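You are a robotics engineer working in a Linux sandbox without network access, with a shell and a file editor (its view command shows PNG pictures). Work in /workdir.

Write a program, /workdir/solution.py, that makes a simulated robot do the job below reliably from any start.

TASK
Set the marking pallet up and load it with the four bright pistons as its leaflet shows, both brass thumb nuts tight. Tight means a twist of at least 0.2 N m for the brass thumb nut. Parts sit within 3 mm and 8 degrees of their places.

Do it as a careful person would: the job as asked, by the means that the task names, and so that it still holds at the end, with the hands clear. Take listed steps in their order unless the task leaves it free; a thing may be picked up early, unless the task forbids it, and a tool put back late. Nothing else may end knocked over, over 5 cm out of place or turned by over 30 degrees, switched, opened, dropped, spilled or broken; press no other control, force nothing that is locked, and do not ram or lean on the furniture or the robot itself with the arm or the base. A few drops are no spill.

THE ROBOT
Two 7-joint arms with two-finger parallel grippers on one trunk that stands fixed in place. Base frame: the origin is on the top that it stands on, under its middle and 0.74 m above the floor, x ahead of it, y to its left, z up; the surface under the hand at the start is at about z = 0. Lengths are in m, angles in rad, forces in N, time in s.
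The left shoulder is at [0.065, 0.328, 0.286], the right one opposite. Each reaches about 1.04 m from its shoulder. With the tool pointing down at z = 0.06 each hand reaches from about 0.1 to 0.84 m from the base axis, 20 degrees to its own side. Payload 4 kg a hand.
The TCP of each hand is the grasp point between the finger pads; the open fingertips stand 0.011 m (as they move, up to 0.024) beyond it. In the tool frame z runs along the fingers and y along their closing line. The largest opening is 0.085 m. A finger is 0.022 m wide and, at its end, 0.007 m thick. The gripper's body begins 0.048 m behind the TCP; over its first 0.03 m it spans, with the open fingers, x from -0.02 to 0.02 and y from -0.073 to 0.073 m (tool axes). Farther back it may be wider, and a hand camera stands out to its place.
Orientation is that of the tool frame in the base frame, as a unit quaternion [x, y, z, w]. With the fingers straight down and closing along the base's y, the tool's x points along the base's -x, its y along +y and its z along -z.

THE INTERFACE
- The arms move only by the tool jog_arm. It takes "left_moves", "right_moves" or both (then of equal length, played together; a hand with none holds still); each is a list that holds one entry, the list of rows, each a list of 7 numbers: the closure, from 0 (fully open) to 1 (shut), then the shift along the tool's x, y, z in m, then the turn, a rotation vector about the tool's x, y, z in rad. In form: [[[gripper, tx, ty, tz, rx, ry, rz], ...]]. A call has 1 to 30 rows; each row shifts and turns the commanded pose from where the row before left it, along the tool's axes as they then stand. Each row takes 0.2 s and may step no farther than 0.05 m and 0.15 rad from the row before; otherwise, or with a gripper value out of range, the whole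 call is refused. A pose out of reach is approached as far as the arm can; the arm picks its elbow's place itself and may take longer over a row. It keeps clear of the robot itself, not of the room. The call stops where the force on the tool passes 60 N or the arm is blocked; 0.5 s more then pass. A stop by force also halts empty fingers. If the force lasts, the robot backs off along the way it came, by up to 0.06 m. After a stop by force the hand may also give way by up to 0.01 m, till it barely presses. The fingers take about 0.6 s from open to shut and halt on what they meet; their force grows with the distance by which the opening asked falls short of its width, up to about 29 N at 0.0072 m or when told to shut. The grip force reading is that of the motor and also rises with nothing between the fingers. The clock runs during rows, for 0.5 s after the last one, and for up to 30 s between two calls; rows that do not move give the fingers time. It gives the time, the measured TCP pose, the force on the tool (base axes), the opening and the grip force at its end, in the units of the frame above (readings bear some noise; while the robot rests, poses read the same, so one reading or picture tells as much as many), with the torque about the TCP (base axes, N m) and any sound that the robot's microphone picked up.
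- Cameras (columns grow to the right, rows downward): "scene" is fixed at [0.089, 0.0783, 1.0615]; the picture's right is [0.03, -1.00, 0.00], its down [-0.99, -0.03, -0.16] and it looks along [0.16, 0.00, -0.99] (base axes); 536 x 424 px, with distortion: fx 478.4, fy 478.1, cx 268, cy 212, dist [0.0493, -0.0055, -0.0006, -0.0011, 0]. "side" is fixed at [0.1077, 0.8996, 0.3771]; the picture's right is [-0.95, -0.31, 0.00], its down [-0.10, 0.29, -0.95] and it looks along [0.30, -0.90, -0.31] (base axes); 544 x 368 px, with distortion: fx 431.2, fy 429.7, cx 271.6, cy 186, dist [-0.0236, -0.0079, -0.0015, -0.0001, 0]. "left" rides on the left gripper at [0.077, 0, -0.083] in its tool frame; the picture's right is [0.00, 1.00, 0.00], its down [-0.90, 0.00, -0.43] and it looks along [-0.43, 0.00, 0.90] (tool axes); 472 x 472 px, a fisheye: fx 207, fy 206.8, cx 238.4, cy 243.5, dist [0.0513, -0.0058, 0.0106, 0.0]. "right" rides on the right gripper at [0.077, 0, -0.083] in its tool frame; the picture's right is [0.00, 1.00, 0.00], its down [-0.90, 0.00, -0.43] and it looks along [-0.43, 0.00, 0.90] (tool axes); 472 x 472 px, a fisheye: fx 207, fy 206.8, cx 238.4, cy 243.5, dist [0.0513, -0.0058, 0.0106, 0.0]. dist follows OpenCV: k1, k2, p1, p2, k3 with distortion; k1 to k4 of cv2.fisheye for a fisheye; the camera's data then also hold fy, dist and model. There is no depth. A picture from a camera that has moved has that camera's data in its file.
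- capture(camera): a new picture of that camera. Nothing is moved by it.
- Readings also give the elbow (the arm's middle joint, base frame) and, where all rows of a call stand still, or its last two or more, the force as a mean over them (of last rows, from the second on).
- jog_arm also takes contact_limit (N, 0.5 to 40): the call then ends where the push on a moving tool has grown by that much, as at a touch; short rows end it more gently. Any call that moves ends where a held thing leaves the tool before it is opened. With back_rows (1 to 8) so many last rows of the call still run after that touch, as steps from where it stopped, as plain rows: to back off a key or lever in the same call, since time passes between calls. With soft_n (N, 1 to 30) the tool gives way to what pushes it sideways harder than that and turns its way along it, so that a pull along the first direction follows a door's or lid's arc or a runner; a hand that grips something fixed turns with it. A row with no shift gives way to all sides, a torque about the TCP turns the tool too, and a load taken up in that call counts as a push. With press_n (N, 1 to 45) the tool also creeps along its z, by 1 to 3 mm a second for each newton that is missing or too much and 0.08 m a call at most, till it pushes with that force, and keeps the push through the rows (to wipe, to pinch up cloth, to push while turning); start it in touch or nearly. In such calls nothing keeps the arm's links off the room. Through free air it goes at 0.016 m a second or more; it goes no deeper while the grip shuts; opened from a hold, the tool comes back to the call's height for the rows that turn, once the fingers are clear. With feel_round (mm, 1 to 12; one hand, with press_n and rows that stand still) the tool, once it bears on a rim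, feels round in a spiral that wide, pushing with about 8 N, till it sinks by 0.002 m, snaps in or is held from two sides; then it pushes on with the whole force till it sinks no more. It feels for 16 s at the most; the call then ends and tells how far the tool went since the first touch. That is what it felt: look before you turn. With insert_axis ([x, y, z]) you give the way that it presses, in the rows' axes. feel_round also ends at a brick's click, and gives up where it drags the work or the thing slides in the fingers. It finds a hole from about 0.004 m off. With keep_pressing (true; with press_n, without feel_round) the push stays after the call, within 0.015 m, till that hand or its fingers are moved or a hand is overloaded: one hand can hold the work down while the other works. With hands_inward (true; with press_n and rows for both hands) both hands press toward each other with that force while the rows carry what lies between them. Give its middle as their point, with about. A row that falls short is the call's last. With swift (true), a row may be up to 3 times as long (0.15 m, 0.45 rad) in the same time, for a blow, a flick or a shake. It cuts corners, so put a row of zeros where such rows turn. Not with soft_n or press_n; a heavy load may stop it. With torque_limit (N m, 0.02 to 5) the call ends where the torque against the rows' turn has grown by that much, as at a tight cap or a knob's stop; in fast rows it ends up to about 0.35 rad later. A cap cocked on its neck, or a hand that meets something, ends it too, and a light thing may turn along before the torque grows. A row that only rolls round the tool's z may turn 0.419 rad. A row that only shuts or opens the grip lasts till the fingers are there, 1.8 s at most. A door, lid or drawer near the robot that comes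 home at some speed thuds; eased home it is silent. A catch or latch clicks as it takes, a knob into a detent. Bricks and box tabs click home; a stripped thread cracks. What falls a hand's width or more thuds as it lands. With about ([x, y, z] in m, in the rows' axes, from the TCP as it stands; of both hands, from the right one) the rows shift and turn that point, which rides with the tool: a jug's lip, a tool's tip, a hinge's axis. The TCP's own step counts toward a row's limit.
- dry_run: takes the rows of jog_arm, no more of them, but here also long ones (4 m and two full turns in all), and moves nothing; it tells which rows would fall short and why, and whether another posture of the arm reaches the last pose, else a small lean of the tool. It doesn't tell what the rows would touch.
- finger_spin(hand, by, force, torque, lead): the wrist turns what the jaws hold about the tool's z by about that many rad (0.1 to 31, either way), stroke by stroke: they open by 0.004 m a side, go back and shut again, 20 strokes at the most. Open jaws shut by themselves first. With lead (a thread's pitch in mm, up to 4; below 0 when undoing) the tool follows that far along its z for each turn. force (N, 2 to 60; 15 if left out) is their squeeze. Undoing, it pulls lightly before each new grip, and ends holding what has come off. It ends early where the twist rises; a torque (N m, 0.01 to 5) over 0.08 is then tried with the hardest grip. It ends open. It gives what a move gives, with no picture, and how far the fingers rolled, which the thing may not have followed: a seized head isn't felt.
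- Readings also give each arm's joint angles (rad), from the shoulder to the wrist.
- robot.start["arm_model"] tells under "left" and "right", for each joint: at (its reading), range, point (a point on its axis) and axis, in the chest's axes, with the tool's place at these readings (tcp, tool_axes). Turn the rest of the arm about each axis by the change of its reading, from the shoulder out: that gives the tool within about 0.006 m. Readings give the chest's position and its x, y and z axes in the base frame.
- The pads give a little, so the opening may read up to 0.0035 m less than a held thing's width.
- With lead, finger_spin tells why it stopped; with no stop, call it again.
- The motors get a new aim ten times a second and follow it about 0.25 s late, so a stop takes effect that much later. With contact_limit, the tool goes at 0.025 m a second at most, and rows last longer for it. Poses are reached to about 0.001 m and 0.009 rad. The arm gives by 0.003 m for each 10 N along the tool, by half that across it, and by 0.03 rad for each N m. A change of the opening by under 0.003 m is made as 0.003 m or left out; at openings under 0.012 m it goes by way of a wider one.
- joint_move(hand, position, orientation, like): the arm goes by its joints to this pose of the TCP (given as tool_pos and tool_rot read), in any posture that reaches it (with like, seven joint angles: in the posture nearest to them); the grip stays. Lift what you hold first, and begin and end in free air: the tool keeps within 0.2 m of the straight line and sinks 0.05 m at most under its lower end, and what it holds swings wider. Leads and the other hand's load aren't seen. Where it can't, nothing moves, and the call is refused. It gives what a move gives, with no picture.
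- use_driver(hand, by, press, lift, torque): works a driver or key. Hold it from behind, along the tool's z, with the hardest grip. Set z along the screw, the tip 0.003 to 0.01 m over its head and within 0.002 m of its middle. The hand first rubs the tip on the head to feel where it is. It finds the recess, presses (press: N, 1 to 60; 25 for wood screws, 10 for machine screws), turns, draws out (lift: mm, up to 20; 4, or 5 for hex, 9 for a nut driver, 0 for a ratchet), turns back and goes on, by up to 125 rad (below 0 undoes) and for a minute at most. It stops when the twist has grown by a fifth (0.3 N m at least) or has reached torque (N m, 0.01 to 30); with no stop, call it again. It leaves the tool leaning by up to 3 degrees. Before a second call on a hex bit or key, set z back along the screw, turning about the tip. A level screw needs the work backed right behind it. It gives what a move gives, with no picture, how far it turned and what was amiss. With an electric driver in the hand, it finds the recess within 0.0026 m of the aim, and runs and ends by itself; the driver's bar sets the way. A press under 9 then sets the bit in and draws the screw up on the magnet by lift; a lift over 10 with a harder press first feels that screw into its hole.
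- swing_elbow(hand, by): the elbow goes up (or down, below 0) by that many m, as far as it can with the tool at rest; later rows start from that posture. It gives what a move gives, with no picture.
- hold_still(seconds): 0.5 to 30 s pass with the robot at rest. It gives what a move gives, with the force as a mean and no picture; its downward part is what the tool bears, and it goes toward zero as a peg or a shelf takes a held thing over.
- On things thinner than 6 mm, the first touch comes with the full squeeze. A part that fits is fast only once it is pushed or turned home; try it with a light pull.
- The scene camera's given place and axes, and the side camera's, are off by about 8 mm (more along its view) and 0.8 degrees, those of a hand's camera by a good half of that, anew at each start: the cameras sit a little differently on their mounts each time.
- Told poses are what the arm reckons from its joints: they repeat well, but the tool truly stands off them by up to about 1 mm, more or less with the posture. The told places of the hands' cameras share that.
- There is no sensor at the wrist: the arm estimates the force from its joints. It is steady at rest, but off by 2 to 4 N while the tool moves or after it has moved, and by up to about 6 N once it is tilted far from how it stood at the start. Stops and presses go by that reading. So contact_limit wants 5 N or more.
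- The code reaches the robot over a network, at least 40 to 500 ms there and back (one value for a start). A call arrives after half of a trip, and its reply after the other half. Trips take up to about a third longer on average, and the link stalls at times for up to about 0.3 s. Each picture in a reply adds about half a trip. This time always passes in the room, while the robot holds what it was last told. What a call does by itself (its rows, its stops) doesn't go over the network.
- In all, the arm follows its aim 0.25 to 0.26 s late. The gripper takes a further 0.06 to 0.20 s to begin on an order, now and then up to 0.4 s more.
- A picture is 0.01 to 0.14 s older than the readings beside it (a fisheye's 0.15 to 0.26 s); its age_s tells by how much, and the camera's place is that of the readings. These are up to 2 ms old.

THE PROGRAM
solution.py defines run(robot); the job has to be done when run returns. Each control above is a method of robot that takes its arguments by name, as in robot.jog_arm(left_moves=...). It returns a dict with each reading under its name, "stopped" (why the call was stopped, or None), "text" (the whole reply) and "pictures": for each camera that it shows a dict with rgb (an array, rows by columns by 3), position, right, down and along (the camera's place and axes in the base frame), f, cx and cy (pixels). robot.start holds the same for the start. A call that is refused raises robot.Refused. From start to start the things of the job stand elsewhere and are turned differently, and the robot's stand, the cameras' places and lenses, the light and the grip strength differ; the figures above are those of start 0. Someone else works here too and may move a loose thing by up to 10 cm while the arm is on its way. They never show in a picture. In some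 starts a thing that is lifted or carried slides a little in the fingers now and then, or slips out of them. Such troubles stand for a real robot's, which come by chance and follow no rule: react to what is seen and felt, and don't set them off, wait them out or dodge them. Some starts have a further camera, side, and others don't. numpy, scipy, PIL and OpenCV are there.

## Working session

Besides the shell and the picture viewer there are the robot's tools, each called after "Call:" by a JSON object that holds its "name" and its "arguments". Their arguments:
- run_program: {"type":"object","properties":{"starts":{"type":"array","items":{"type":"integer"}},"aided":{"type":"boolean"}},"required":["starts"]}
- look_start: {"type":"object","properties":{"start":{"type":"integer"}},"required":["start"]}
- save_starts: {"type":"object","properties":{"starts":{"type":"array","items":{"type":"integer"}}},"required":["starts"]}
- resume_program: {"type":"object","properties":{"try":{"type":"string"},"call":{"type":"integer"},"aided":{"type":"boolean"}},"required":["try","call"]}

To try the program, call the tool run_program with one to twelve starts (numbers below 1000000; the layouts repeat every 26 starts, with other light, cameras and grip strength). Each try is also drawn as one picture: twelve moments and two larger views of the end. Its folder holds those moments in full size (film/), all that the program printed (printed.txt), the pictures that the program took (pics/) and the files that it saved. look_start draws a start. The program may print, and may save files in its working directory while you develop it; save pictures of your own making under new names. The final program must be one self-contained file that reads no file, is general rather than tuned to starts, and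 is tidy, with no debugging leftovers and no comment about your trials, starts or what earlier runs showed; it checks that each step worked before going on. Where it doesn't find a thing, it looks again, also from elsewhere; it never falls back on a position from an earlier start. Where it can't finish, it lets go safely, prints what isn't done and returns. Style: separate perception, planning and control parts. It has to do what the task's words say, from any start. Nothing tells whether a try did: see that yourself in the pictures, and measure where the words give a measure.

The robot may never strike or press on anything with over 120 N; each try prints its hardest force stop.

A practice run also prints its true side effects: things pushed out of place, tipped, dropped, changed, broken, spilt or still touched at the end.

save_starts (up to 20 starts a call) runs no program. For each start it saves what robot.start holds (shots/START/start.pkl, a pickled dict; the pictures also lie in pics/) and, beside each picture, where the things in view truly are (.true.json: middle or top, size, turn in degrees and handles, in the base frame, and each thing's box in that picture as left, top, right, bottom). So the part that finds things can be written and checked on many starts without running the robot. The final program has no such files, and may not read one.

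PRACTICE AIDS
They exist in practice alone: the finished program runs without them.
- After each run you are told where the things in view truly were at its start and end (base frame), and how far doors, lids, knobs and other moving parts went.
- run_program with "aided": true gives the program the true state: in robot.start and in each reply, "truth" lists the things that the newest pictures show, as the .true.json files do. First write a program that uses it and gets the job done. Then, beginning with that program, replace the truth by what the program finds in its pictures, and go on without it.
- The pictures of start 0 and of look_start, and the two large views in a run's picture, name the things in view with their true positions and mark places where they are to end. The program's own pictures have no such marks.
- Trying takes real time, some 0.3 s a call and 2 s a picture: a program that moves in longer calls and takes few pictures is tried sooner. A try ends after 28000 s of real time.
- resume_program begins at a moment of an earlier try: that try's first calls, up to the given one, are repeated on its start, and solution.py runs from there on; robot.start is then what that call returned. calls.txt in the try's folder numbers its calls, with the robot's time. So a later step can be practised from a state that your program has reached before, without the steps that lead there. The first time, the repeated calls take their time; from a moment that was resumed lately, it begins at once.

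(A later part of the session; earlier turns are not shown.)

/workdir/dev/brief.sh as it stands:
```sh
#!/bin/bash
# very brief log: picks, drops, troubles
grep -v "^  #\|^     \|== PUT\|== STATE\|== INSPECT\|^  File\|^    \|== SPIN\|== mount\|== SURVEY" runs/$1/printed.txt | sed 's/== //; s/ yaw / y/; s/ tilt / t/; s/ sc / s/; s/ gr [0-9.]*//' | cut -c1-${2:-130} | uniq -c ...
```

View /workdir/runs/040_start186/film.png

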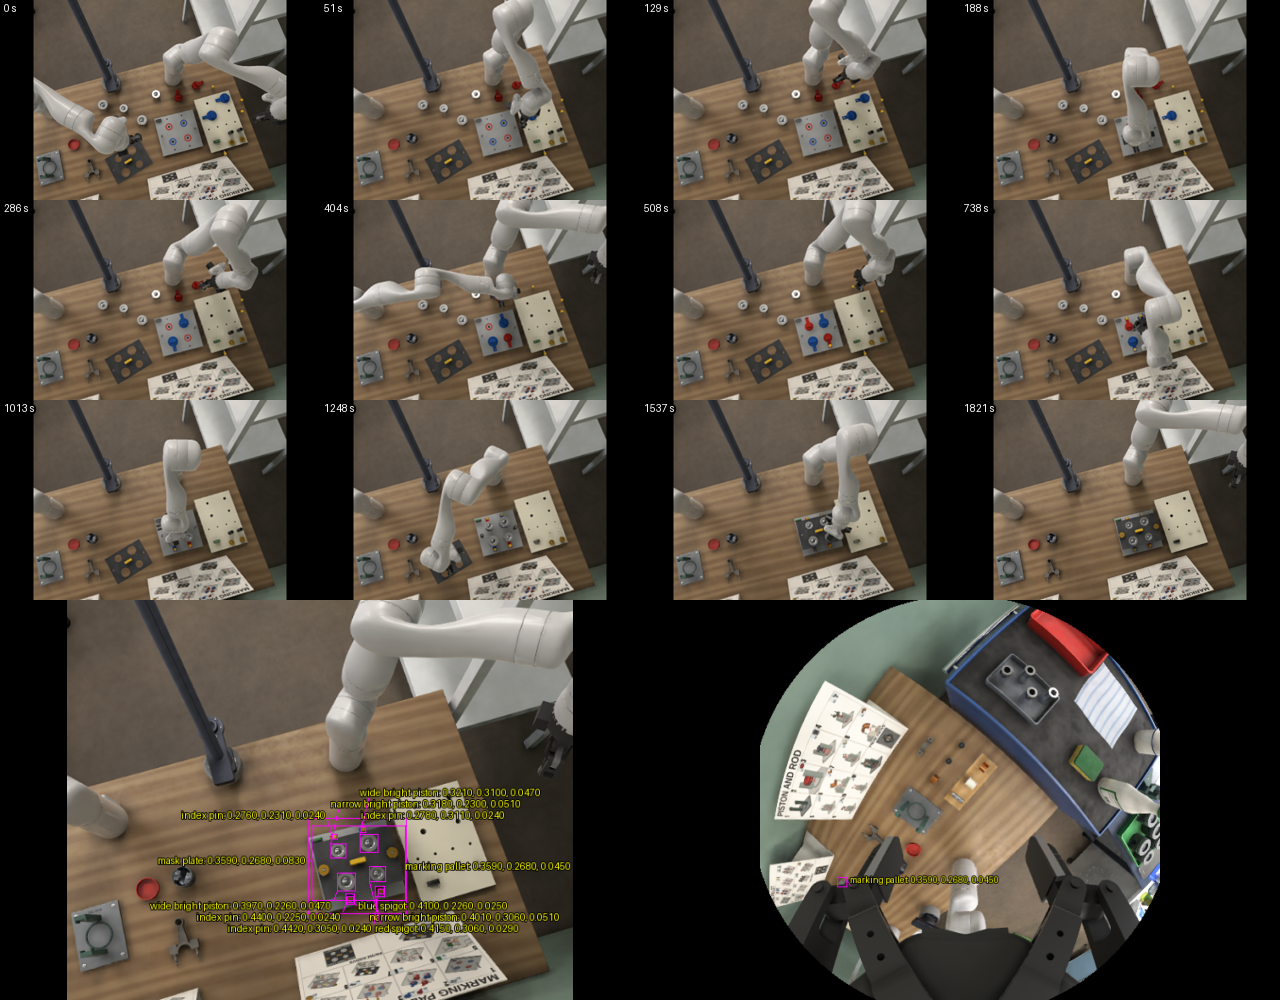

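```bash
cd /workdir && cp -r src tmp/src_040 && cp solution.py tmp/solution_040.py && ls runs/040_start186 runs/040_start186/film && cat src/58_scene.py
```

```text
runs/040_start186:
calls.txt
film
film.png
pics
printed.txt
solution.py

runs/040_start186/film:
00_0s.png
01_51s.png
02_129s.png
03_188s.png
04_286s.png
05_404s.png
06_508s.png
07_738s.png
08_1013s.png
09_1248s.png
10_1537s.png
11_1821s.png
WORK_LENGTH = 0.95    # of the bench, from its end; beyond lies another job's place


class Scene:
    """What is known of the bench, kept up to date from the hands' pictures."""

    def __init__(self):
        self.views, self.parts, self.leaflets = [], [], []
        self.pallet = self.kit = self.bench_end = self.changed = None
        self.clutter, self.ground = Solid(), Ground()
        self.leads, self.upset, self.begun, self.epoch = [], {PIN}, set(), 0

    def read_layout(self, views):
        """Finds the things that stay where they are; what a picture doesn't show is kept."""
        if self.pallet is None:
            fits = [find_pallet(view) for view in views]
            fit = max(fits, key=lambda f: f.support * min(1, f.counts[0] / 400))
            if fit.support < 0.6 or fit.counts[0] < 300:
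                return
            self.pallet = levelled(fit.frame)
        kit = find_kit(views, self.pallet)
        self.kit = self.kit if kit is None else kit
        self.leaflets = find_leaflets(views) or self.leaflets
        beyond = (self.pallet if self.kit is None else self.kit)[1, 3] + 0.08
        self.bench_end = find_bench_end(views, beyond) or self.bench_end or beyond

    def middle(self):
        """The middle of the work place."""
        return np.mean([frame[:3, 3] for _, frame in self.boards()], axis=0)

    def expect_change(self, point, kind):
        """Notes that things near a point may no longer lie as they were seen, and that a kind may have fallen."""
        self.changed, self.epoch, self.leads = np.array(point) * [1, 1, 0], len(self.views), []
        self.upset.add(kind)

    def boards(self):
        return [(model, frame) for model, frame in ((PALLET, self.pallet), (KIT, self.kit)) if frame is not None]

    def furniture(self):
        things = self.boards() + [(LEAFLET, frame) for frame in self.leaflets]
        return joined(model.solid.moved(frame) for model, frame in things)

    def sockets_and_studs(self):
        return joined(solid.moved(frame) for model, frame in self.boards() for _, solid in model.paints[1:])

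    def room(self):
        """The bench top, the wall behind the leaflets, and what lies unseen beyond both ends of the work place."""
        wall, end = min([frame[0, 3] for frame in self.leaflets], default=0.55) / MM + 190, self.bench_end / MM
        return (block((-1500, 1500), (-2000, 2000), (-200, 0)) + block((wall, 1500), (-2000, 2000), (0, 2000))
                + block((-900, 50), (end, 2000), (0, 2000)) + self.stands()
                + block((170, 1500), (-2000, end - WORK_LENGTH / MM - 60), (0, 160)))

    def stands(self):
        return joined(LEAFLET_STAND.moved(frame) for frame in self.leaflets)

    def obstacles(self, but=None):
        return self.room() + self.furniture() + self.clutter + self.solids(but)

    def solids(self, but=None):
        return joined(part.solid for part in self.parts if part is not but)

    def sight(self, view, but=None):
        """A picture with all that may hide something in it."""
        return view, view.blockers + self.furniture().grown(-0.7 * MM) + self.solids(but).grown(-0.3 * MM)

    def levels_under(self, start, ray, but=None, doubt=0.015):
        """The heights of the tops on which a thing along a ray may stand; the mask plate has holes."""
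        plates = [(model.blob.moved(frame), 2 * doubt) for model, frame in self.boards()]
        plates += [(part.solid[1:], np.inf) for part in self.parts if part.kind is MASK and part is not but]
        levels = [0.0]
        for plate, margin in plates:
            centre, axes, half = plate.centre[0], plate.axes[0], plate.half[0]
            point = start + ray * (centre[2] + half[2] + 0.02 - start[2]) / ray[2]
            inside = np.min((half - np.abs((point - centre) @ axes))[:2])
            if inside > -doubt:
                levels = [centre[2] + half[2]] + levels * int(inside < margin)
        return levels

    def stands_firm(self, kind, frame, known):
        """Whether a level pose is at one of a kind's places, or else stands on or in the top under it."""
        if any(norm((self.pallet @ goal - frame)[:3, 3] * [1, 1, 0.5]) < 0.006 for goal in kind.goals):
            return True
        feet = frame[2, 3], apply(frame, kind.model.hull)[:, 2].min()
        levels = self.levels_under(apply(frame, kind.look(tilt_of(frame)).middle), -Z, known, 0.003)
        return np.abs(np.subtract.outer(feet, levels)).min() < 1.5 * MM

    def loose(self, kind):
        return [part for part in self.parts if part.kind is kind and part.goal is None]

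    def missing(self, kind):
        return sum(part.kind is kind and part.trusted for part in self.parts) < len(kind.goals)

    def hints(self, kinds, near):
        """Points worth a close look for some kinds, the best first, each with the doubtful part there, if any."""
        colours = {kind.model.colour for kind in kinds}
        hints = [(part.score, part.kind.model.colour, part.middle, part)
                 for part in self.parts if part.kind in kinds and not part.trusted]
        hints += [(LIKELY, colour, point, None) for colour, point in self.leads if colour in colours]
        hints = [(score - 0.3 * norm(point - near), *rest, point, part) for score, *rest, point, part in hints]
        return [(point, part) for worth, colour, point, part in sorted(hints, key=lambda hint: -hint[0])
                if worth > LIKELY or colour in BRIGHT]

    def open_goals(self, kind):
        return [goal for goal in kind.goals if all(part.goal is not goal for part in self.parts)]

    def next_kind(self):
        """The kind of the leaflet's first step that is still to do."""
        return next((kind for kind in STEPS if self.open_goals(kind)), None)

    def claim_goal(self, part):
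        """Counts a part as seated if it is seen in one of its open places; a pin has to pass through a tab too."""
        for goal in self.open_goals(part.kind):
            distance, angle = part.kind.mismatch(part.frame, self.pallet @ goal)
            if (part.score > LIKELY and distance < 0.0025 and angle < 0.12
                    and (part.kind is not PIN or norm(self.tab_offset(goal)) < 0.0025)):
                part.goal = goal
                self.begun.add(part.kind)

    def notice_seated(self, part):
        """Counts a part that shows in its place as seated; a nut counts only once it is felt to be tight."""
        if part.kind is not NUT:
            self.claim_goal(part)

    def stud_under(self, part):
        """The place of the stud on which a nut sits that is still to be tightened, if it does."""
        for goal in self.open_goals(NUT) if part.kind is NUT and not part.fallen else ():
            offset = (part.frame - self.pallet @ goal)[:3, 3]
            if norm(offset[:2]) < 0.008 and offset[2] > -0.004:
                return goal
        return None

    def strays(self):
        """Loose parts that lie on the pallet."""
        plate = PALLET.solid[:1].moved(self.pallet)
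        return [part for part in self.parts if part.goal is None and part.score > LIKELY
                and plate.distance(part.middle * [1, 1, 0] + 0.01 * Z) < 0.002]

    def witnesses(self, part, view):
        """The sharpest earlier pictures that show a place from other sides than this one does."""
        point, chosen = part.middle, [view]
        earlier = [v for v in self.views[part.since:] if v is not view and v.pixel_size(point) < 2.2 * MM]
        for other in sorted(earlier[-40:], key=lambda v: v.pixel_size(point)):
            if (all(unit(point - other.eye) @ unit(point - v.eye) < 0.97 for v in chosen)
                    and other.sees(point) and other.blockers.entry(other.eye, point) > 1):
                chosen.append(other)
        return chosen[1:3]

    def refine(self, part, view, known=None):
        """A part fitted to a picture, and to earlier ones as far as they agree."""
        kind, model = part.kind, part.model
        reaches = (9, 6) * (model in kind.looks[:1]) + (4, 3, 2, 1.5)
        sights = [self.sight(v, known) for v in [view] + self.witnesses(part, view)]
        frame = part.frame
        fit = fit_edges(model, frame, sights[:1], part.spread, reaches)
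        if fit.supports[0] > 0.35 and len(sights) > 1:
            joint = fit_edges(model, fit.frame if part.spread is STEADY else frame, sights, part.spread, reaches)
            if joint.supports[0] > fit.supports[0] - 0.08:
                fit = joint
        strain = 0.0
        if part.spread is STEADY:
            middle = apply(fit.frame, model.middle)
            strain = 0.3 * ramp(abs(middle[2] - part.middle[2]), 0.003, 0.007)
            fit.frame = turned(fit.frame, swing(fit.frame[:3, :3] @ frame[2, :3], Z), middle)
            fit.frame[2, 3] = frame[2, 3]
            strain += 0.3 * (not self.stands_firm(kind, fit.frame, known))
        elif fit.supports[0] > 0.35:
            fit = self.rested(model, fit, sights[:len(fit.supports)], known)
        agreeing = sum(max(0, support - 0.4) for support in fit.supports[1:])
        strain += 0.3 * wrong_end(kind, fit.frame, *sights[0])
        score = fit.supports[0] + 0.15 * agreeing + 0.03 * (part.spread is STEADY) - strain
        if kind in PISTONS:
            masks = joined(mask.solid for mask in self.loose(MASK))
            score = piston_score(kind, fit.frame, sights, score, masks.distance(fit.frame[:3, 3] * [1, 1, 0]) < 0.005)
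        if kind is SLEEVE:
            outline, _ = match_outlines(view, model, fit.frame[None], sights[0][1], self.lookalikes("dark", known))
            score *= ramp(outline[0], 0.15, 0.6)
        if tilt_of(fit.frame) > FALLEN:
            score -= 0.2 * ramp(abs(self.clearance(apply(fit.frame, model.hull), known)), 0.003, 0.01)
        if kind in SPIGOTS:
            without_tab = model.hull[model.hull[:, 1] > -0.03]
            score -= 0.25 * ramp(self.clearance(apply(fit.frame, without_tab), known), 0.006, 0.012)
        return Part(kind, fit.frame, part.spread, score, part.since, view.pixel_size(part.middle), None, fit.counts[0])

    def orient(self, part, view, known=None):
        """Settles what a part's outline leaves open: where a piston's bore points, which end of the key is its top."""
        model, point = part.kind.model, part.middle
        if part.kind is KEY and part.fallen:
            if sum(lettering(part.frame, *self.sight(v, known)) for v in [view] + self.witnesses(part, view)) < 0:
                part.frame = turned(part.frame, turn(part.frame[:3, 1], np.pi), point)
        if part.kind in PISTONS and not part.fallen:
            views = [v for v in self.views[part.since:] if v.sees(point) and v.blockers.entry(v.eye, point) > 1]
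            views.sort(key=lambda v: -norm(np.cross(unit(v.eye - point), part.frame[:3, 2])) / v.pixel_size(point))
            sights = [self.sight(v, known) for v in views[:8]]
            sights = [s for s in sights if fit_edges(model, part.frame, [s], STEADY, ()).support > 0.4]
            angle, part.bore = bore_angle(part.kind, part.frame, sights)
            part.frame = part.frame @ flat_pose(0, 0, 0, angle * (part.bore > 0))

    def firm(self, but):
        """All that could bear a part."""
        parts = [part for part in self.parts if (part.goal is not None or part.kind is MASK) and part is not but]
        return self.room() + self.furniture() + joined(part.solid for part in parts)

    def clearance(self, hull, known):
        """How far a thing with this hull would float over all that could bear it, or else sink into it."""
        return self.firm(known).distance(hull).min()

    def rested(self, model, fit, sights, known):
        """A fit slid along the line of sight till it touches what lies under it, if the pictures agree."""
        view = sights[0][0]
        ray = unit(apply(fit.frame, model.middle) - view.eye)
        lowest = apply(fit.frame, model.hull)[:, 2].min()
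        drop = min((level - lowest for level in self.levels_under(view.eye, ray, known)), key=abs)
        again = fit_edges(model, shifted(fit.frame, ray * drop / ray[2]), sights, (3, 3, 0.2, 1.5, 1.5, 5), (2, 1.5))
        return again if again.support > fit.support - 0.04 else fit

    def seats_near(self, kind, view, ray):
        """The open places of a kind that lie along a ray."""
        frames = [self.pallet @ goal for goal in self.open_goals(kind)]
        return [frame for frame in frames
                if norm(np.cross(apply(frame, kind.model.middle) - view.eye, ray)) < kind.model.blob_radius]

    def board_along(self, view, ray):
        """The height of the board over which a ray passes, if it does."""
        heights = [frame[2, 3] for model, frame in self.boards()
                   if model.blob.moved(frame).distance(view.eye + ray * (0.04 - view.eye[2]) / ray[2]) < 0.023]
        return max(heights, default=None)

    def propped_poses(self, kind, tilt, view, ray, known):
        """Poses all round a ray in which a piston rests on a board, or higher where something props it up."""
        model, turns = kind.look(math.radians(tilt)), resting_turns(kind, (tilt,))
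        turns = turns if tilt % 90 == 0 else turns[::2]
        level, reach = self.board_along(view, ray), (0.04 - view.eye[2]) / ray[2]
        offsets = [(*offset, 0) for offset in itertools.product(range(-18, 19, 9), repeat=2) if norm(offset) < 21]
        frames = np.concatenate([resting_poses(kind.looks[0], turns, view, unit(reach * ray + offset), level)
                                 for offset in np.array(offsets) * MM @ swing(Z, ray).T])
        frames = np.array([shifted(frames, ray * lift * MM / ray[2]) for lift in range(0, 36, 7)])
        balls = kind.looks[0].solid.balls(0.01)
        points = apply(frames, np.vstack([model.hull[-32:], balls[:, :3]]))
        room = self.firm(known).around(points, 0.03).distance(points) - np.append(np.zeros(32), balls[:, 3])
        free = room.min(axis=-1) > -0.005
        return frames[free.argmax(axis=0), np.arange(free.shape[1])][free.any(axis=0)]

    def guesses(self, kind, tilts, view, ray, known):
        """Poses of a kind, at some tilts, whose outlines match what is seen along a ray."""
        fallen, (_, blockers) = tilts[0] > 0, self.sight(view, known)
        model, turns = kind.look(math.radians(tilts[0])), resting_turns(kind, tilts)
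        lookalikes = self.lookalikes(model.colour, known)
        matches = [match_outlines(view, model, resting_poses(model, turns, view, ray, level), blockers, lookalikes)
                   for level in self.levels_under(view.eye, ray, known)]
        if kind in PISTONS and kind in self.upset and self.board_along(view, ray) is not None:
            frames = self.propped_poses(kind, tilts[0], view, ray, known)
            matches = [match_edges(view, model, frames, blockers)] if len(frames) else matches
        scores, frames = (np.concatenate(values) for values in zip(*matches))
        seats = self.seats_near(kind, view, ray) if kind in (self.next_kind(), *self.begun) and not fallen else []
        return best_outlines(kind, scores, frames, 10 if fallen else 4) + [(SURE, frame) for frame in seats]

    def identify(self, view, ray, colour, known=None, tracked=None):
        """The part of this colour that best explains what is seen along a ray, if any does.

        Of two poses that fit alike, the one that accounts for more edges is the better. A kind that
        nothing has upset is taken to be fallen only if it fits much better so. On the crowded
        pallet a slender part may also be propped up half way.
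        """
        kinds = [kind for kind in STEPS if kind.model.colour == colour and self.open_goals(kind)]
        found, since = [tracked] * bool(tracked), known.since if known else self.epoch
        attitudes = [(tilts, kind) for kind in kinds for tilts in kind.attitudes]
        if np.isfinite(PALLET.bulk.moved(self.pallet).grown(0.01).entry(view.eye, view.eye + ray)):
            attitudes += [((45,), kind) for kind in kinds if kind in SLENDER]
        for tilts, kind in sorted(attitudes, key=lambda pair: pair[0]):
            fallen = tilts[0] > 0
            if fallen and kind not in self.upset and any(part.score > CERTAIN for part in found):
                continue
            for i, (outline, frame) in enumerate(self.guesses(kind, tilts, view, ray, known)):
                rests = np.abs(frame[2, :3]).max() > 0.999 or kind.is_round
                for spread in [STEADY] * int(rests) + [LEANING] * int(not rests or fallen and i < 2):
                    part = self.refine(Part(kind, frame, spread, since=since), view, known)
                    part.score = 0.75 * part.score + 0.25 * outline - fallen * (0.03 if kind in self.upset else 0.1)
                    found.append(part)
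        found = [part for part in found if part.score > LIKELY]
        return max(found, default=None, key=lambda part: part.score * (
            1 + part.edges / max(other.edges for other in found if other.kind is part.kind)))

    def lookalikes(self, colour, but=None):
        """Known things that show the same colour; of the mask plate only the handle does."""
        solid = joined(part.solid[:1] if part.kind is MASK else part.solid
                       for part in self.parts if part is not but and part.kind.model.colour == colour)
        if colour in SEATS:
            solid += joined(rod(41, (0, 1), x, y) for x, y in SEATS[colour]).moved(self.pallet)
        return solid

    def unexplained(self, view, colour, but=None):
        """Rays through the middles of the patches of a colour that nothing known accounts for."""
        mask = (view.layer(colour) * view.unblocked() > 0.5).astype(np.uint8)
        rays = view.rays(np.stack([columns, rows], axis=-1))
        spots = view.eye + rays * (-view.eye[2] / np.minimum(rays[:, 2:], -0.3))
        beyond = 0.0 if colour == "dark" else 0.06
        keep = (rays[:, 2] < -0.3) & (-beyond < self.bench_end - spots[:, 1])
        keep &= self.bench_end - spots[:, 1] < WORK_LENGTH
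        keep &= (spots[:, 0] > -0.04 - 2 * beyond) & (spots[:, 0] < 0.8)
        hiding = self.lookalikes(colour, but) + self.stands()
        hiding += self.furniture() if colour == "silver" else Solid()
        if colour == "dark":
            hiding += self.sockets_and_studs() + joined(part.solid for part in self.loose(MASK))
        keep[keep] = np.isinf(hiding.grown(2 * MM).entry(view.eye, spots[keep]))
        mask[rows[~keep], columns[~keep]] = 0
        _, _, stats, centres = cv2.connectedComponentsWithStats(mask)
        radii = [kind.model.blob_radius for kind in STEPS if kind.model.colour == colour]
        found = []
        for area, ray in zip(stats[1:, cv2.CC_STAT_AREA], view.rays(centres[1:])):
            grain = view.pixel_size(view.eye + ray * (0.02 - view.eye[2]) / ray[2])
            if grain < 2.4 * MM and 0.4 * min(radii) < grain * math.sqrt(area) < 2.6 * max(radii):
                found.append(ray)
        return found

    def rough_patches(self, view):
        """Rays through the rough patches on the boards; only so does a piston show there."""
        tops = joined(piece(0 * Z, (*model.blob.half[0, :2] - 0.008, MM)).moved(frame)
                      for model, frame in self.boards())
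        rough = view.roughness() * view.unblocked() * view.covered_by(tops)
        rough *= 1 - view.covered_by(self.sockets_and_studs() + self.solids())
        depth = cv2.distanceTransform((rough > 0.5).astype(np.uint8), cv2.DIST_L2, 3)
        rows, columns = np.nonzero((depth > 4) & (depth == ndimage.maximum_filter(depth, 61)))
        found = []
        for ray, radius in zip(view.rays(np.stack([columns, rows], axis=-1)), depth[rows, columns]):
            grain = view.pixel_size(view.eye + ray * (0.04 - view.eye[2]) / ray[2])
            if grain < 1.4 * MM and radius * grain > 0.008 and all(ray @ other < 0.995 for other in found):
                found.append(ray)
        return found

    def in_sight(self, view, part):
        _, blockers = self.sight(view, part)
        points = apply(part.frame, part.model.blob.grown(-MM).hull().reshape(-1, 3))
        points = points[points[:, 2] >= np.median(points[:, 2]) - MM]
        clear = view.sample(view.unblocked(), view.project(points)) > 0.99
        return np.mean(clear & (blockers.entry(view.eye, points) > 1)) > 0.75

    def update(self, view, focus=None, enough=np.inf):
        """Checks the loose parts in a new picture and looks for missing ones.

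        The part in focus is identified afresh, unless it fits well enough where it was.
        """
        self.views.append(view)
        for part in [p for p in self.parts if p.goal is None]:
            if part is focus:
                self.recheck(part, view, enough, False)
            elif view.pixel_size(part.middle) < max(MM, 0.8 * part.grain) and self.in_sight(view, part):
                stands = part.spread is STEADY and not part.fallen
                self.recheck(part, view, CERTAIN if stands else np.inf, part.score > SURE)
        self.find_missing(view)
        fixed = self.furniture() + self.stands()
        self.ground.note(view, fixed + joined(part.solid for part in self.parts if part.trusted))
        self.clutter = self.ground.clutter(self.bench_end, fixed + self.solids())

    def find_missing(self, view):
        """Adds the missing parts that a picture shows; a bright patch that matches none is kept as a lead."""
        self.leads = [(colour, point) for colour, point in self.leads if self.solids().distance(point) > 0.015]
        for colour in dict.fromkeys(kind.model.colour for kind in STEPS if self.missing(kind)):
            dropped = colour == "silver" and any(kind in self.upset and self.missing(kind) for kind in PISTONS)
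            for ray in self.unexplained(view, colour) + (self.rough_patches(view) if dropped else []):
                part = self.identify(view, ray, colour)
                if part and (self.solids() + self.stands()).distance(part.middle) > 2 * MM:
                    self.orient(part, view)
                    self.parts.append(part)
                    self.notice_seated(part)
                elif not part and colour in BRIGHT:
                    self.leads.append((colour, view.eye + ray * (0.02 - view.eye[2]) / ray[2]))
        self.parts = [part for part in self.parts if part.trusted or self.missing(part.kind)]

    def recheck(self, part, view, enough, spared):
        """Fits a part anew; one that isn't confirmed is forgotten, or only doubted if it is to be spared."""
        seen = self.refine(part, view, part)
        if seen.score < enough:
            colour, ray = part.kind.model.colour, unit(part.middle - view.eye)
            if seen.score < SURE:
                patches = [other for other in self.unexplained(view, colour, part)
                           if norm(np.cross(other, part.middle - view.eye)) < 0.025]
                ray = max(patches, key=ray.dot, default=ray)
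            seen = self.identify(view, ray, colour, part, seen) or seen
        if seen.score > LIKELY:
            self.orient(seen, view, part)
            vars(part).update(vars(seen))
            self.notice_seated(part)
        elif spared:
            part.score = SURE
        else:
            self.parts.remove(part)

    def check_seated(self, views):
        """Forgets the seated parts that these pictures should show in their places and don't."""
        for part in [p for p in self.parts if p.goal is not None]:
            sights = [self.sight(view, part) for view in views if self.in_sight(view, part)]
            if sights:
                fits = [fit_edges(part.kind.model, shifted(part.frame, lift * MM * Z), sights, SEATED, (4, 3, 2, 1.5))
                        for lift in (0, 5, 10)]
                best = max(fits, key=lambda fit: fit.support + 0.08 * (fit is fits[0]))
                distance, _ = part.kind.mismatch(best.frame, self.pallet @ part.goal)
                if (max(best.supports) + FAINT * (part.kind in PISTONS) < LIKELY
                        or distance > 0.003 and best.support > FAIR):
                    self.parts.remove(part)

    def loaded_pallet(self):
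        """The pallet and what is seated on it as one model, for the load hides many of the pallet's own edges."""
        paints, bulk = list(PALLET.paints), PALLET.bulk
        for part in [p for p in self.parts if p.goal is not None]:
            frame = inverse(self.pallet) @ part.frame
            if part.kind in PISTONS:
                bulk += part.kind.model.solid.moved(frame).grown(MM)
            else:
                paints += [(colour, solid.moved(frame)) for colour, solid in part.kind.model.paints]
        return Model(paints, PALLET.marks, PALLET.spacing / MM, bulk)

    def fit_pallet(self, model, view, frame, reaches):
        loose = joined(part.solid for part in self.parts if part.goal is None).grown(0.5 * MM)
        return fit_edges(model, frame, [(view, view.blockers + loose)], (4, 4, 0.4, 0.1, 0.1, 2), reaches)

    def follow_pallet(self, view):
        """Fits the pallet in a new picture; small differences are mostly the arm's errors and count only in part."""
        model = self.loaded_pallet()
        fit = self.fit_pallet(model, view, self.pallet, (3, 2, 1.5, 1.5))
        if fit.counts[0] > 60 and fit.support < FAIR:
            anew = levelled(find_pallet(view).frame)
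            anew = anew @ flat_pose(0, 0, 0, np.pi * (anew[:, 0] @ self.pallet[:, 0] < 0))
            fits = [self.fit_pallet(model, view, frame, (6, 4, 3, 2, 1.5)) for frame in (self.pallet, anew)]
            fit = max([fit] + [f for f in fits if f.counts[0] > 60], key=lambda f: f.support)
        if fit.counts[0] > 60 and fit.support > FAIR:
            distance, _ = gap(fit.frame, self.pallet)
            moved = distance > 1.5 * MM and fit.support > self.fit_pallet(model, view, self.pallet, ()).support + 0.2
            self.set_pallet(between(self.pallet, fit.frame, 1.0 if moved else 0.4 * min(1, MM / distance)))

    def set_pallet(self, frame):
        frame = levelled(frame)
        for part in self.parts:
            if part.goal is not None:
                part.frame = frame @ inverse(self.pallet) @ part.frame
        self.pallet = frame

    @staticmethod
    def find_held(view, kind, tool, hold, gripped, pivot):
        """Where a held part sits in the tool's axes; it may have slid or swung between the pads since the grip."""
        sights, fits = [(view, view.blockers)], []
        axes, lean = swing(tool[:3, 2], -Z) @ tool[:3, :3], np.pi - tilt_of(tool)
        for swung in (0, -7, 7, -16, 16, -28, 28):
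            guesses = [turned(gripped, turn(Y, math.radians(swung)), pivot)] if swung else [hold, gripped]
            spread = (0.35 + lean, 0.5, 1.5, 0.3, 3 if swung else 0.7, 1.5)
            for guess, slid in itertools.product(guesses, (0, 3, 6, 10)):
                fit = fit_edges(kind.model, shifted(tool @ guess, -slid * MM * Z), sights, spread, (4, 3, 2, 1.5), axes)
                if not fits or fit.support > (0.7 if swung else FAIR):
                    doubt = 0.05 * bool(slid) + 0.04 * bool(swung) + 0.35 * gap(fit.frame, tool @ gripped)[1]
                    fits.append((fit.support - doubt, fit))
            merit, best = max(fits, key=lambda option: option[0])
            if merit > (SURE if swung else LIKELY):
                break
        return Fit(inverse(tool) @ best.frame, best.supports, best.counts)

    def find_seated(self, view, kind, frame, known=None):
        """A part at the pose in which it was put down."""
        sight, spread = self.sight(view, known), STEADY if tilt_of(frame) < 0.1 else LEANING
        fit = fit_edges(kind.model, frame, [sight], SEATED, (3, 2, 1.5))
        score = fit.support + FAINT * (kind in PISTONS) - 0.3 * wrong_end(kind, fit.frame, *sight)
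        return Part(kind, fit.frame, spread, score, len(self.views), view.pixel_size(frame[:3, 3]))

    def spigot_at(self, goal):
        """The seated spigot whose tab belongs over one of the pins' places."""
        spigots = [part for part in self.parts if part.kind in SPIGOTS and part.goal is not None]
        return next((part for part in spigots if norm((part.goal - goal)[:2, 3]) < 0.05), None)

    def tab_offset(self, goal):
        """How far the hole in a spigot's tab is from the pallet's hole under a pin's place."""
        spigot = self.spigot_at(goal)
        if spigot is None:
            return np.ones(3)
        return (apply(spigot.frame, np.array(TAB_HOLE) * MM) - apply(self.pallet, goal[:3, 3])) * [1, 1, 0]

    def follow_tab(self, view, goal):
        """Fits the turn of the spigot at a pin's place, which is free till it is pinned."""
        part = self.spigot_at(goal)
        seat, sights = self.pallet @ part.goal, [self.sight(view, part)]
        turns = pose(matrix=turn(Z, np.radians(range(-35, 36, 7))))
        guesses = [part.kind.twin(seat, part.frame, True), *(seat @ turns)]
        fits = [fit_edges(part.kind.model, guess, sights, (0.3, 0.3, 0.2, 0.1, 0.1, 4), (4, 3, 2, 1.5))
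                for guess in guesses]
        best = max(fits, key=lambda fit: fit.support + 0.04 * (fit is fits[0]))
        if best.support > LIKELY:
            part.frame = best.frame
```

```bash
cd /workdir && cat dev/dr.sh dev/views.py dev/why.py dev/pic.py; cat tmp/t1.py; bash dev/dr.sh 039 159 | cut -c1-220 | tail -70
```

```text
#!/bin/bash
# compact log of a forced-drop run from the first piston on
bash dev/brief.sh $1 125 | grep -v "^TWIST\|^real\|slipped out" | sed -n "/${2:-wide piston}/,\$p" | sed 's/narrow piston/np/g; s/wide piston/wp/g; s/index pin/pin/g; s/spacer sleeve/slv/g; s/thumb nut/nut/g; s/ left cost/ c/; s/ on pallet.*//; s/ bore [-0-9.]*//' | sed -E 's/([0-9]{2,})\.[0-9]\b/\1/g' | uniq -c | sed 's/^ *1 //'
"""views_of(run) -> {call: View} with the calibrated mounts and robot blockers, without replaying"""
exec(open('/workdir/dev/replay.py').read())
import re
def views_of(run,src=True):
    d='/workdir/runs/'+run; log=load_log(d)
    if 'View' not in globals(): load_code(d,src)
    sts=sorted(glob.glob(d+'/state_*.pkl'),key=lambda f:int(f.split('_')[-1][:-4])); st=pickle.load(open(sts[-1],'rb'))
    off=int(re.search(r'#(\d+)',open(d+'/printed.txt').read()).group(1))-1
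    class R: start={**st['start'],**log[0][2]}
    rig=Rig(R); out={}
    for n,(name,kw,r) in enumerate(log):
        if isinstance(r,str) or n==0: continue
        if name!='capture':
            for a in rig.arms: a.read(r)
            continue
        (cam,p),=decode(r)['pictures'].items()
        if cam not in st['arms'] or st['arms'][cam]['mount'] is None: continue
        v=rig.view(p); v.frame=v.told@st['arms'][cam]['mount']; v.trust=1; a=[a for a in rig.arms if a.side==cam][0]; v.tool=a.tool; v.opening=a.opening; out[n+off]=v
    return out
def scene_at(run,n):
    num=lambda f:int(f.split('_')[-1][:-4]); f=[f for f in sorted(glob.glob('/workdir/runs/%s/state_*.pkl'%run),key=num) if num(f)<=n][-1]; st=pickle.load(open(f,'rb')); sc=Scene()
    vars(sc).update(st['scene']); sc.clutter=Solid(**st['clutter'])
    for k,F,steady,score,grain,g,*_ in st['parts']: sc.parts.append(Part(STEPS[k],F,STEADY if steady else LEANING,score,0,grain,STEPS[k].goals[g[0]] if g else None))
    return sc
"""state_fake(run, n) -> sc, scout, h from a saved state, for offline planning"""
import sys; ARGV=sys.argv[1:]; sys.argv=sys.argv[:1]
exec(open('/workdir/dev/cover.py').read())
def state_fake(name,n):
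    f=[f for f in sorted(glob.glob('/workdir/runs/%s/state_*.pkl'%name),key=lambda f:int(f.split('_')[-1][:-4])) if int(f.split('_')[-1][:-4])<=n][-1]; st=pickle.load(open(f,'rb')); sc=Scene()
    vars(sc).update(st['scene']); sc.clutter=Solid(**st['clutter']); vars(sc.ground).update(st['ground']); sc.ground.filled=sc.ground.filled.astype(int)
    for k,F,steady,score,grain,g,*_ in st['parts']: sc.parts.append(Part(STEPS[k],F,STEADY if steady else LEANING,score,0,grain,STEPS[k].goals[g[0]] if g else None))
    scout=Scout.__new__(Scout); R=R0(0); R.start={**R.start,**st['start']}; scout.rig=Rig(R); scout.scene=sc; scout.look_at=lambda *a,**k:None
    for a in scout.rig.arms:
        vars(a).update(st['arms'][a.side]); a.posture=a.rest
        if a.side==st['arm']: scout.arm=a
    return sc,scout,Handler(scout)
def explain(sc,scout,h,p):
    G=reachable_grasps(p); k=p.kind; out={}
    for arm in scout.rig.arms:
      pl=scout.planner(arm,p)
      for gs in G:
        for g in gs:
            spins,skews,_=approaches(p,g.grip); tools=p.frame@skews@spins@g.tool; ok=tilt_of(tools)>LEVELLEST
            room=pl.space.hand_room(tools,hand_balls(g.grip.width+PLAY,0))
            c,_=pl.stations(g.grip.width,tools,tools@pose(-HOVER*Z),shifted(tools,.03*Z))
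            key=(arm.side[0],k.grips.index(g.grip)); old=out.get(key,(-1,np.inf)); out[key]=(max(old[0],room[ok].max(initial=-1)),min(old[1],c.min()))
    print('  ',' '.join('%s%d:room %.1f cost %.1f |'%(*k,v[0]*1e3,v[1]) for k,v in out.items()))
    print('   spots',[(s*1e3).round()[:2] for s in spare_spots(sc,p,[a.chain for a in scout.rig.arms],scout.rig.stand)],'targets',len(h.place_targets(p)))
"""python3 dev/pic.py run call1 call2 ... [--crop x0 y0 x1 y1] -> tmp/p.png"""
import sys; exec(open('/workdir/dev/replay.py').read())
a=sys.argv[1:]; box=None
if '--crop' in a: i=a.index('--crop'); box=[int(v) for v in a[i+1:i+5]]; a=a[:i]
d='/workdir/runs/'+a[0]; log=load_log(d); import re
off=0
m=re.search(r'#(\d+)',open(d+'/printed.txt').read()); off=int(m.group(1))-1
ims=[]
for n in a[1:]:
    name,kw,r=log[int(n)-off]; im=cv2.imread(PICS[list(r['pictures'].values())[0]['rgb']])
    if box: im=im[box[1]:box[3],box[0]:box[2]]
    s=(1500//min(len(a)-1,3) if len(a)>2 else 900)/im.shape[1]; im=cv2.resize(im,None,fx=s,fy=s,interpolation=cv2.INTER_CUBIC)
    im=(255*(im/255.)**.75).astype(np.uint8); cv2.putText(im,n,(5,22),0,.7,(0,0,255),2); ims.append(im)
c=min(3,len(ims))
while len(ims)%c: ims.append(0*ims[0])
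cv2.imwrite('/workdir/tmp/p.png',np.vstack([np.hstack(ims[i:i+c]) for i in range(0,len(ims),c)]))
exec(open('/workdir/dev/views.py').read())
import time
RUN='038_start181'; V=views_of(RUN)
for n in (283,287,290,293,296,299):
    sc=scene_at(RUN,279); sc.upset.add(NARROW_PISTON); v=V[n]; sc.views=[v]
    for ray in sc.rough_patches(v):
        t=time.time(); p=sc.identify(v,ray,'silver')
        print(n,((v.eye+ray*(0.04-v.eye[2])/ray[2])*1e3).round(), p and (p.kind.name,(p.middle*1e3).round(1),round(np.degrees(tilt_of(p.frame))),(p.frame[:3,2]).round(2),round(p.score,2),p.spread is STEADY),'%.1fs'%(time.time()-t))grep: runs/039/printed.txt: No such file or directory
```

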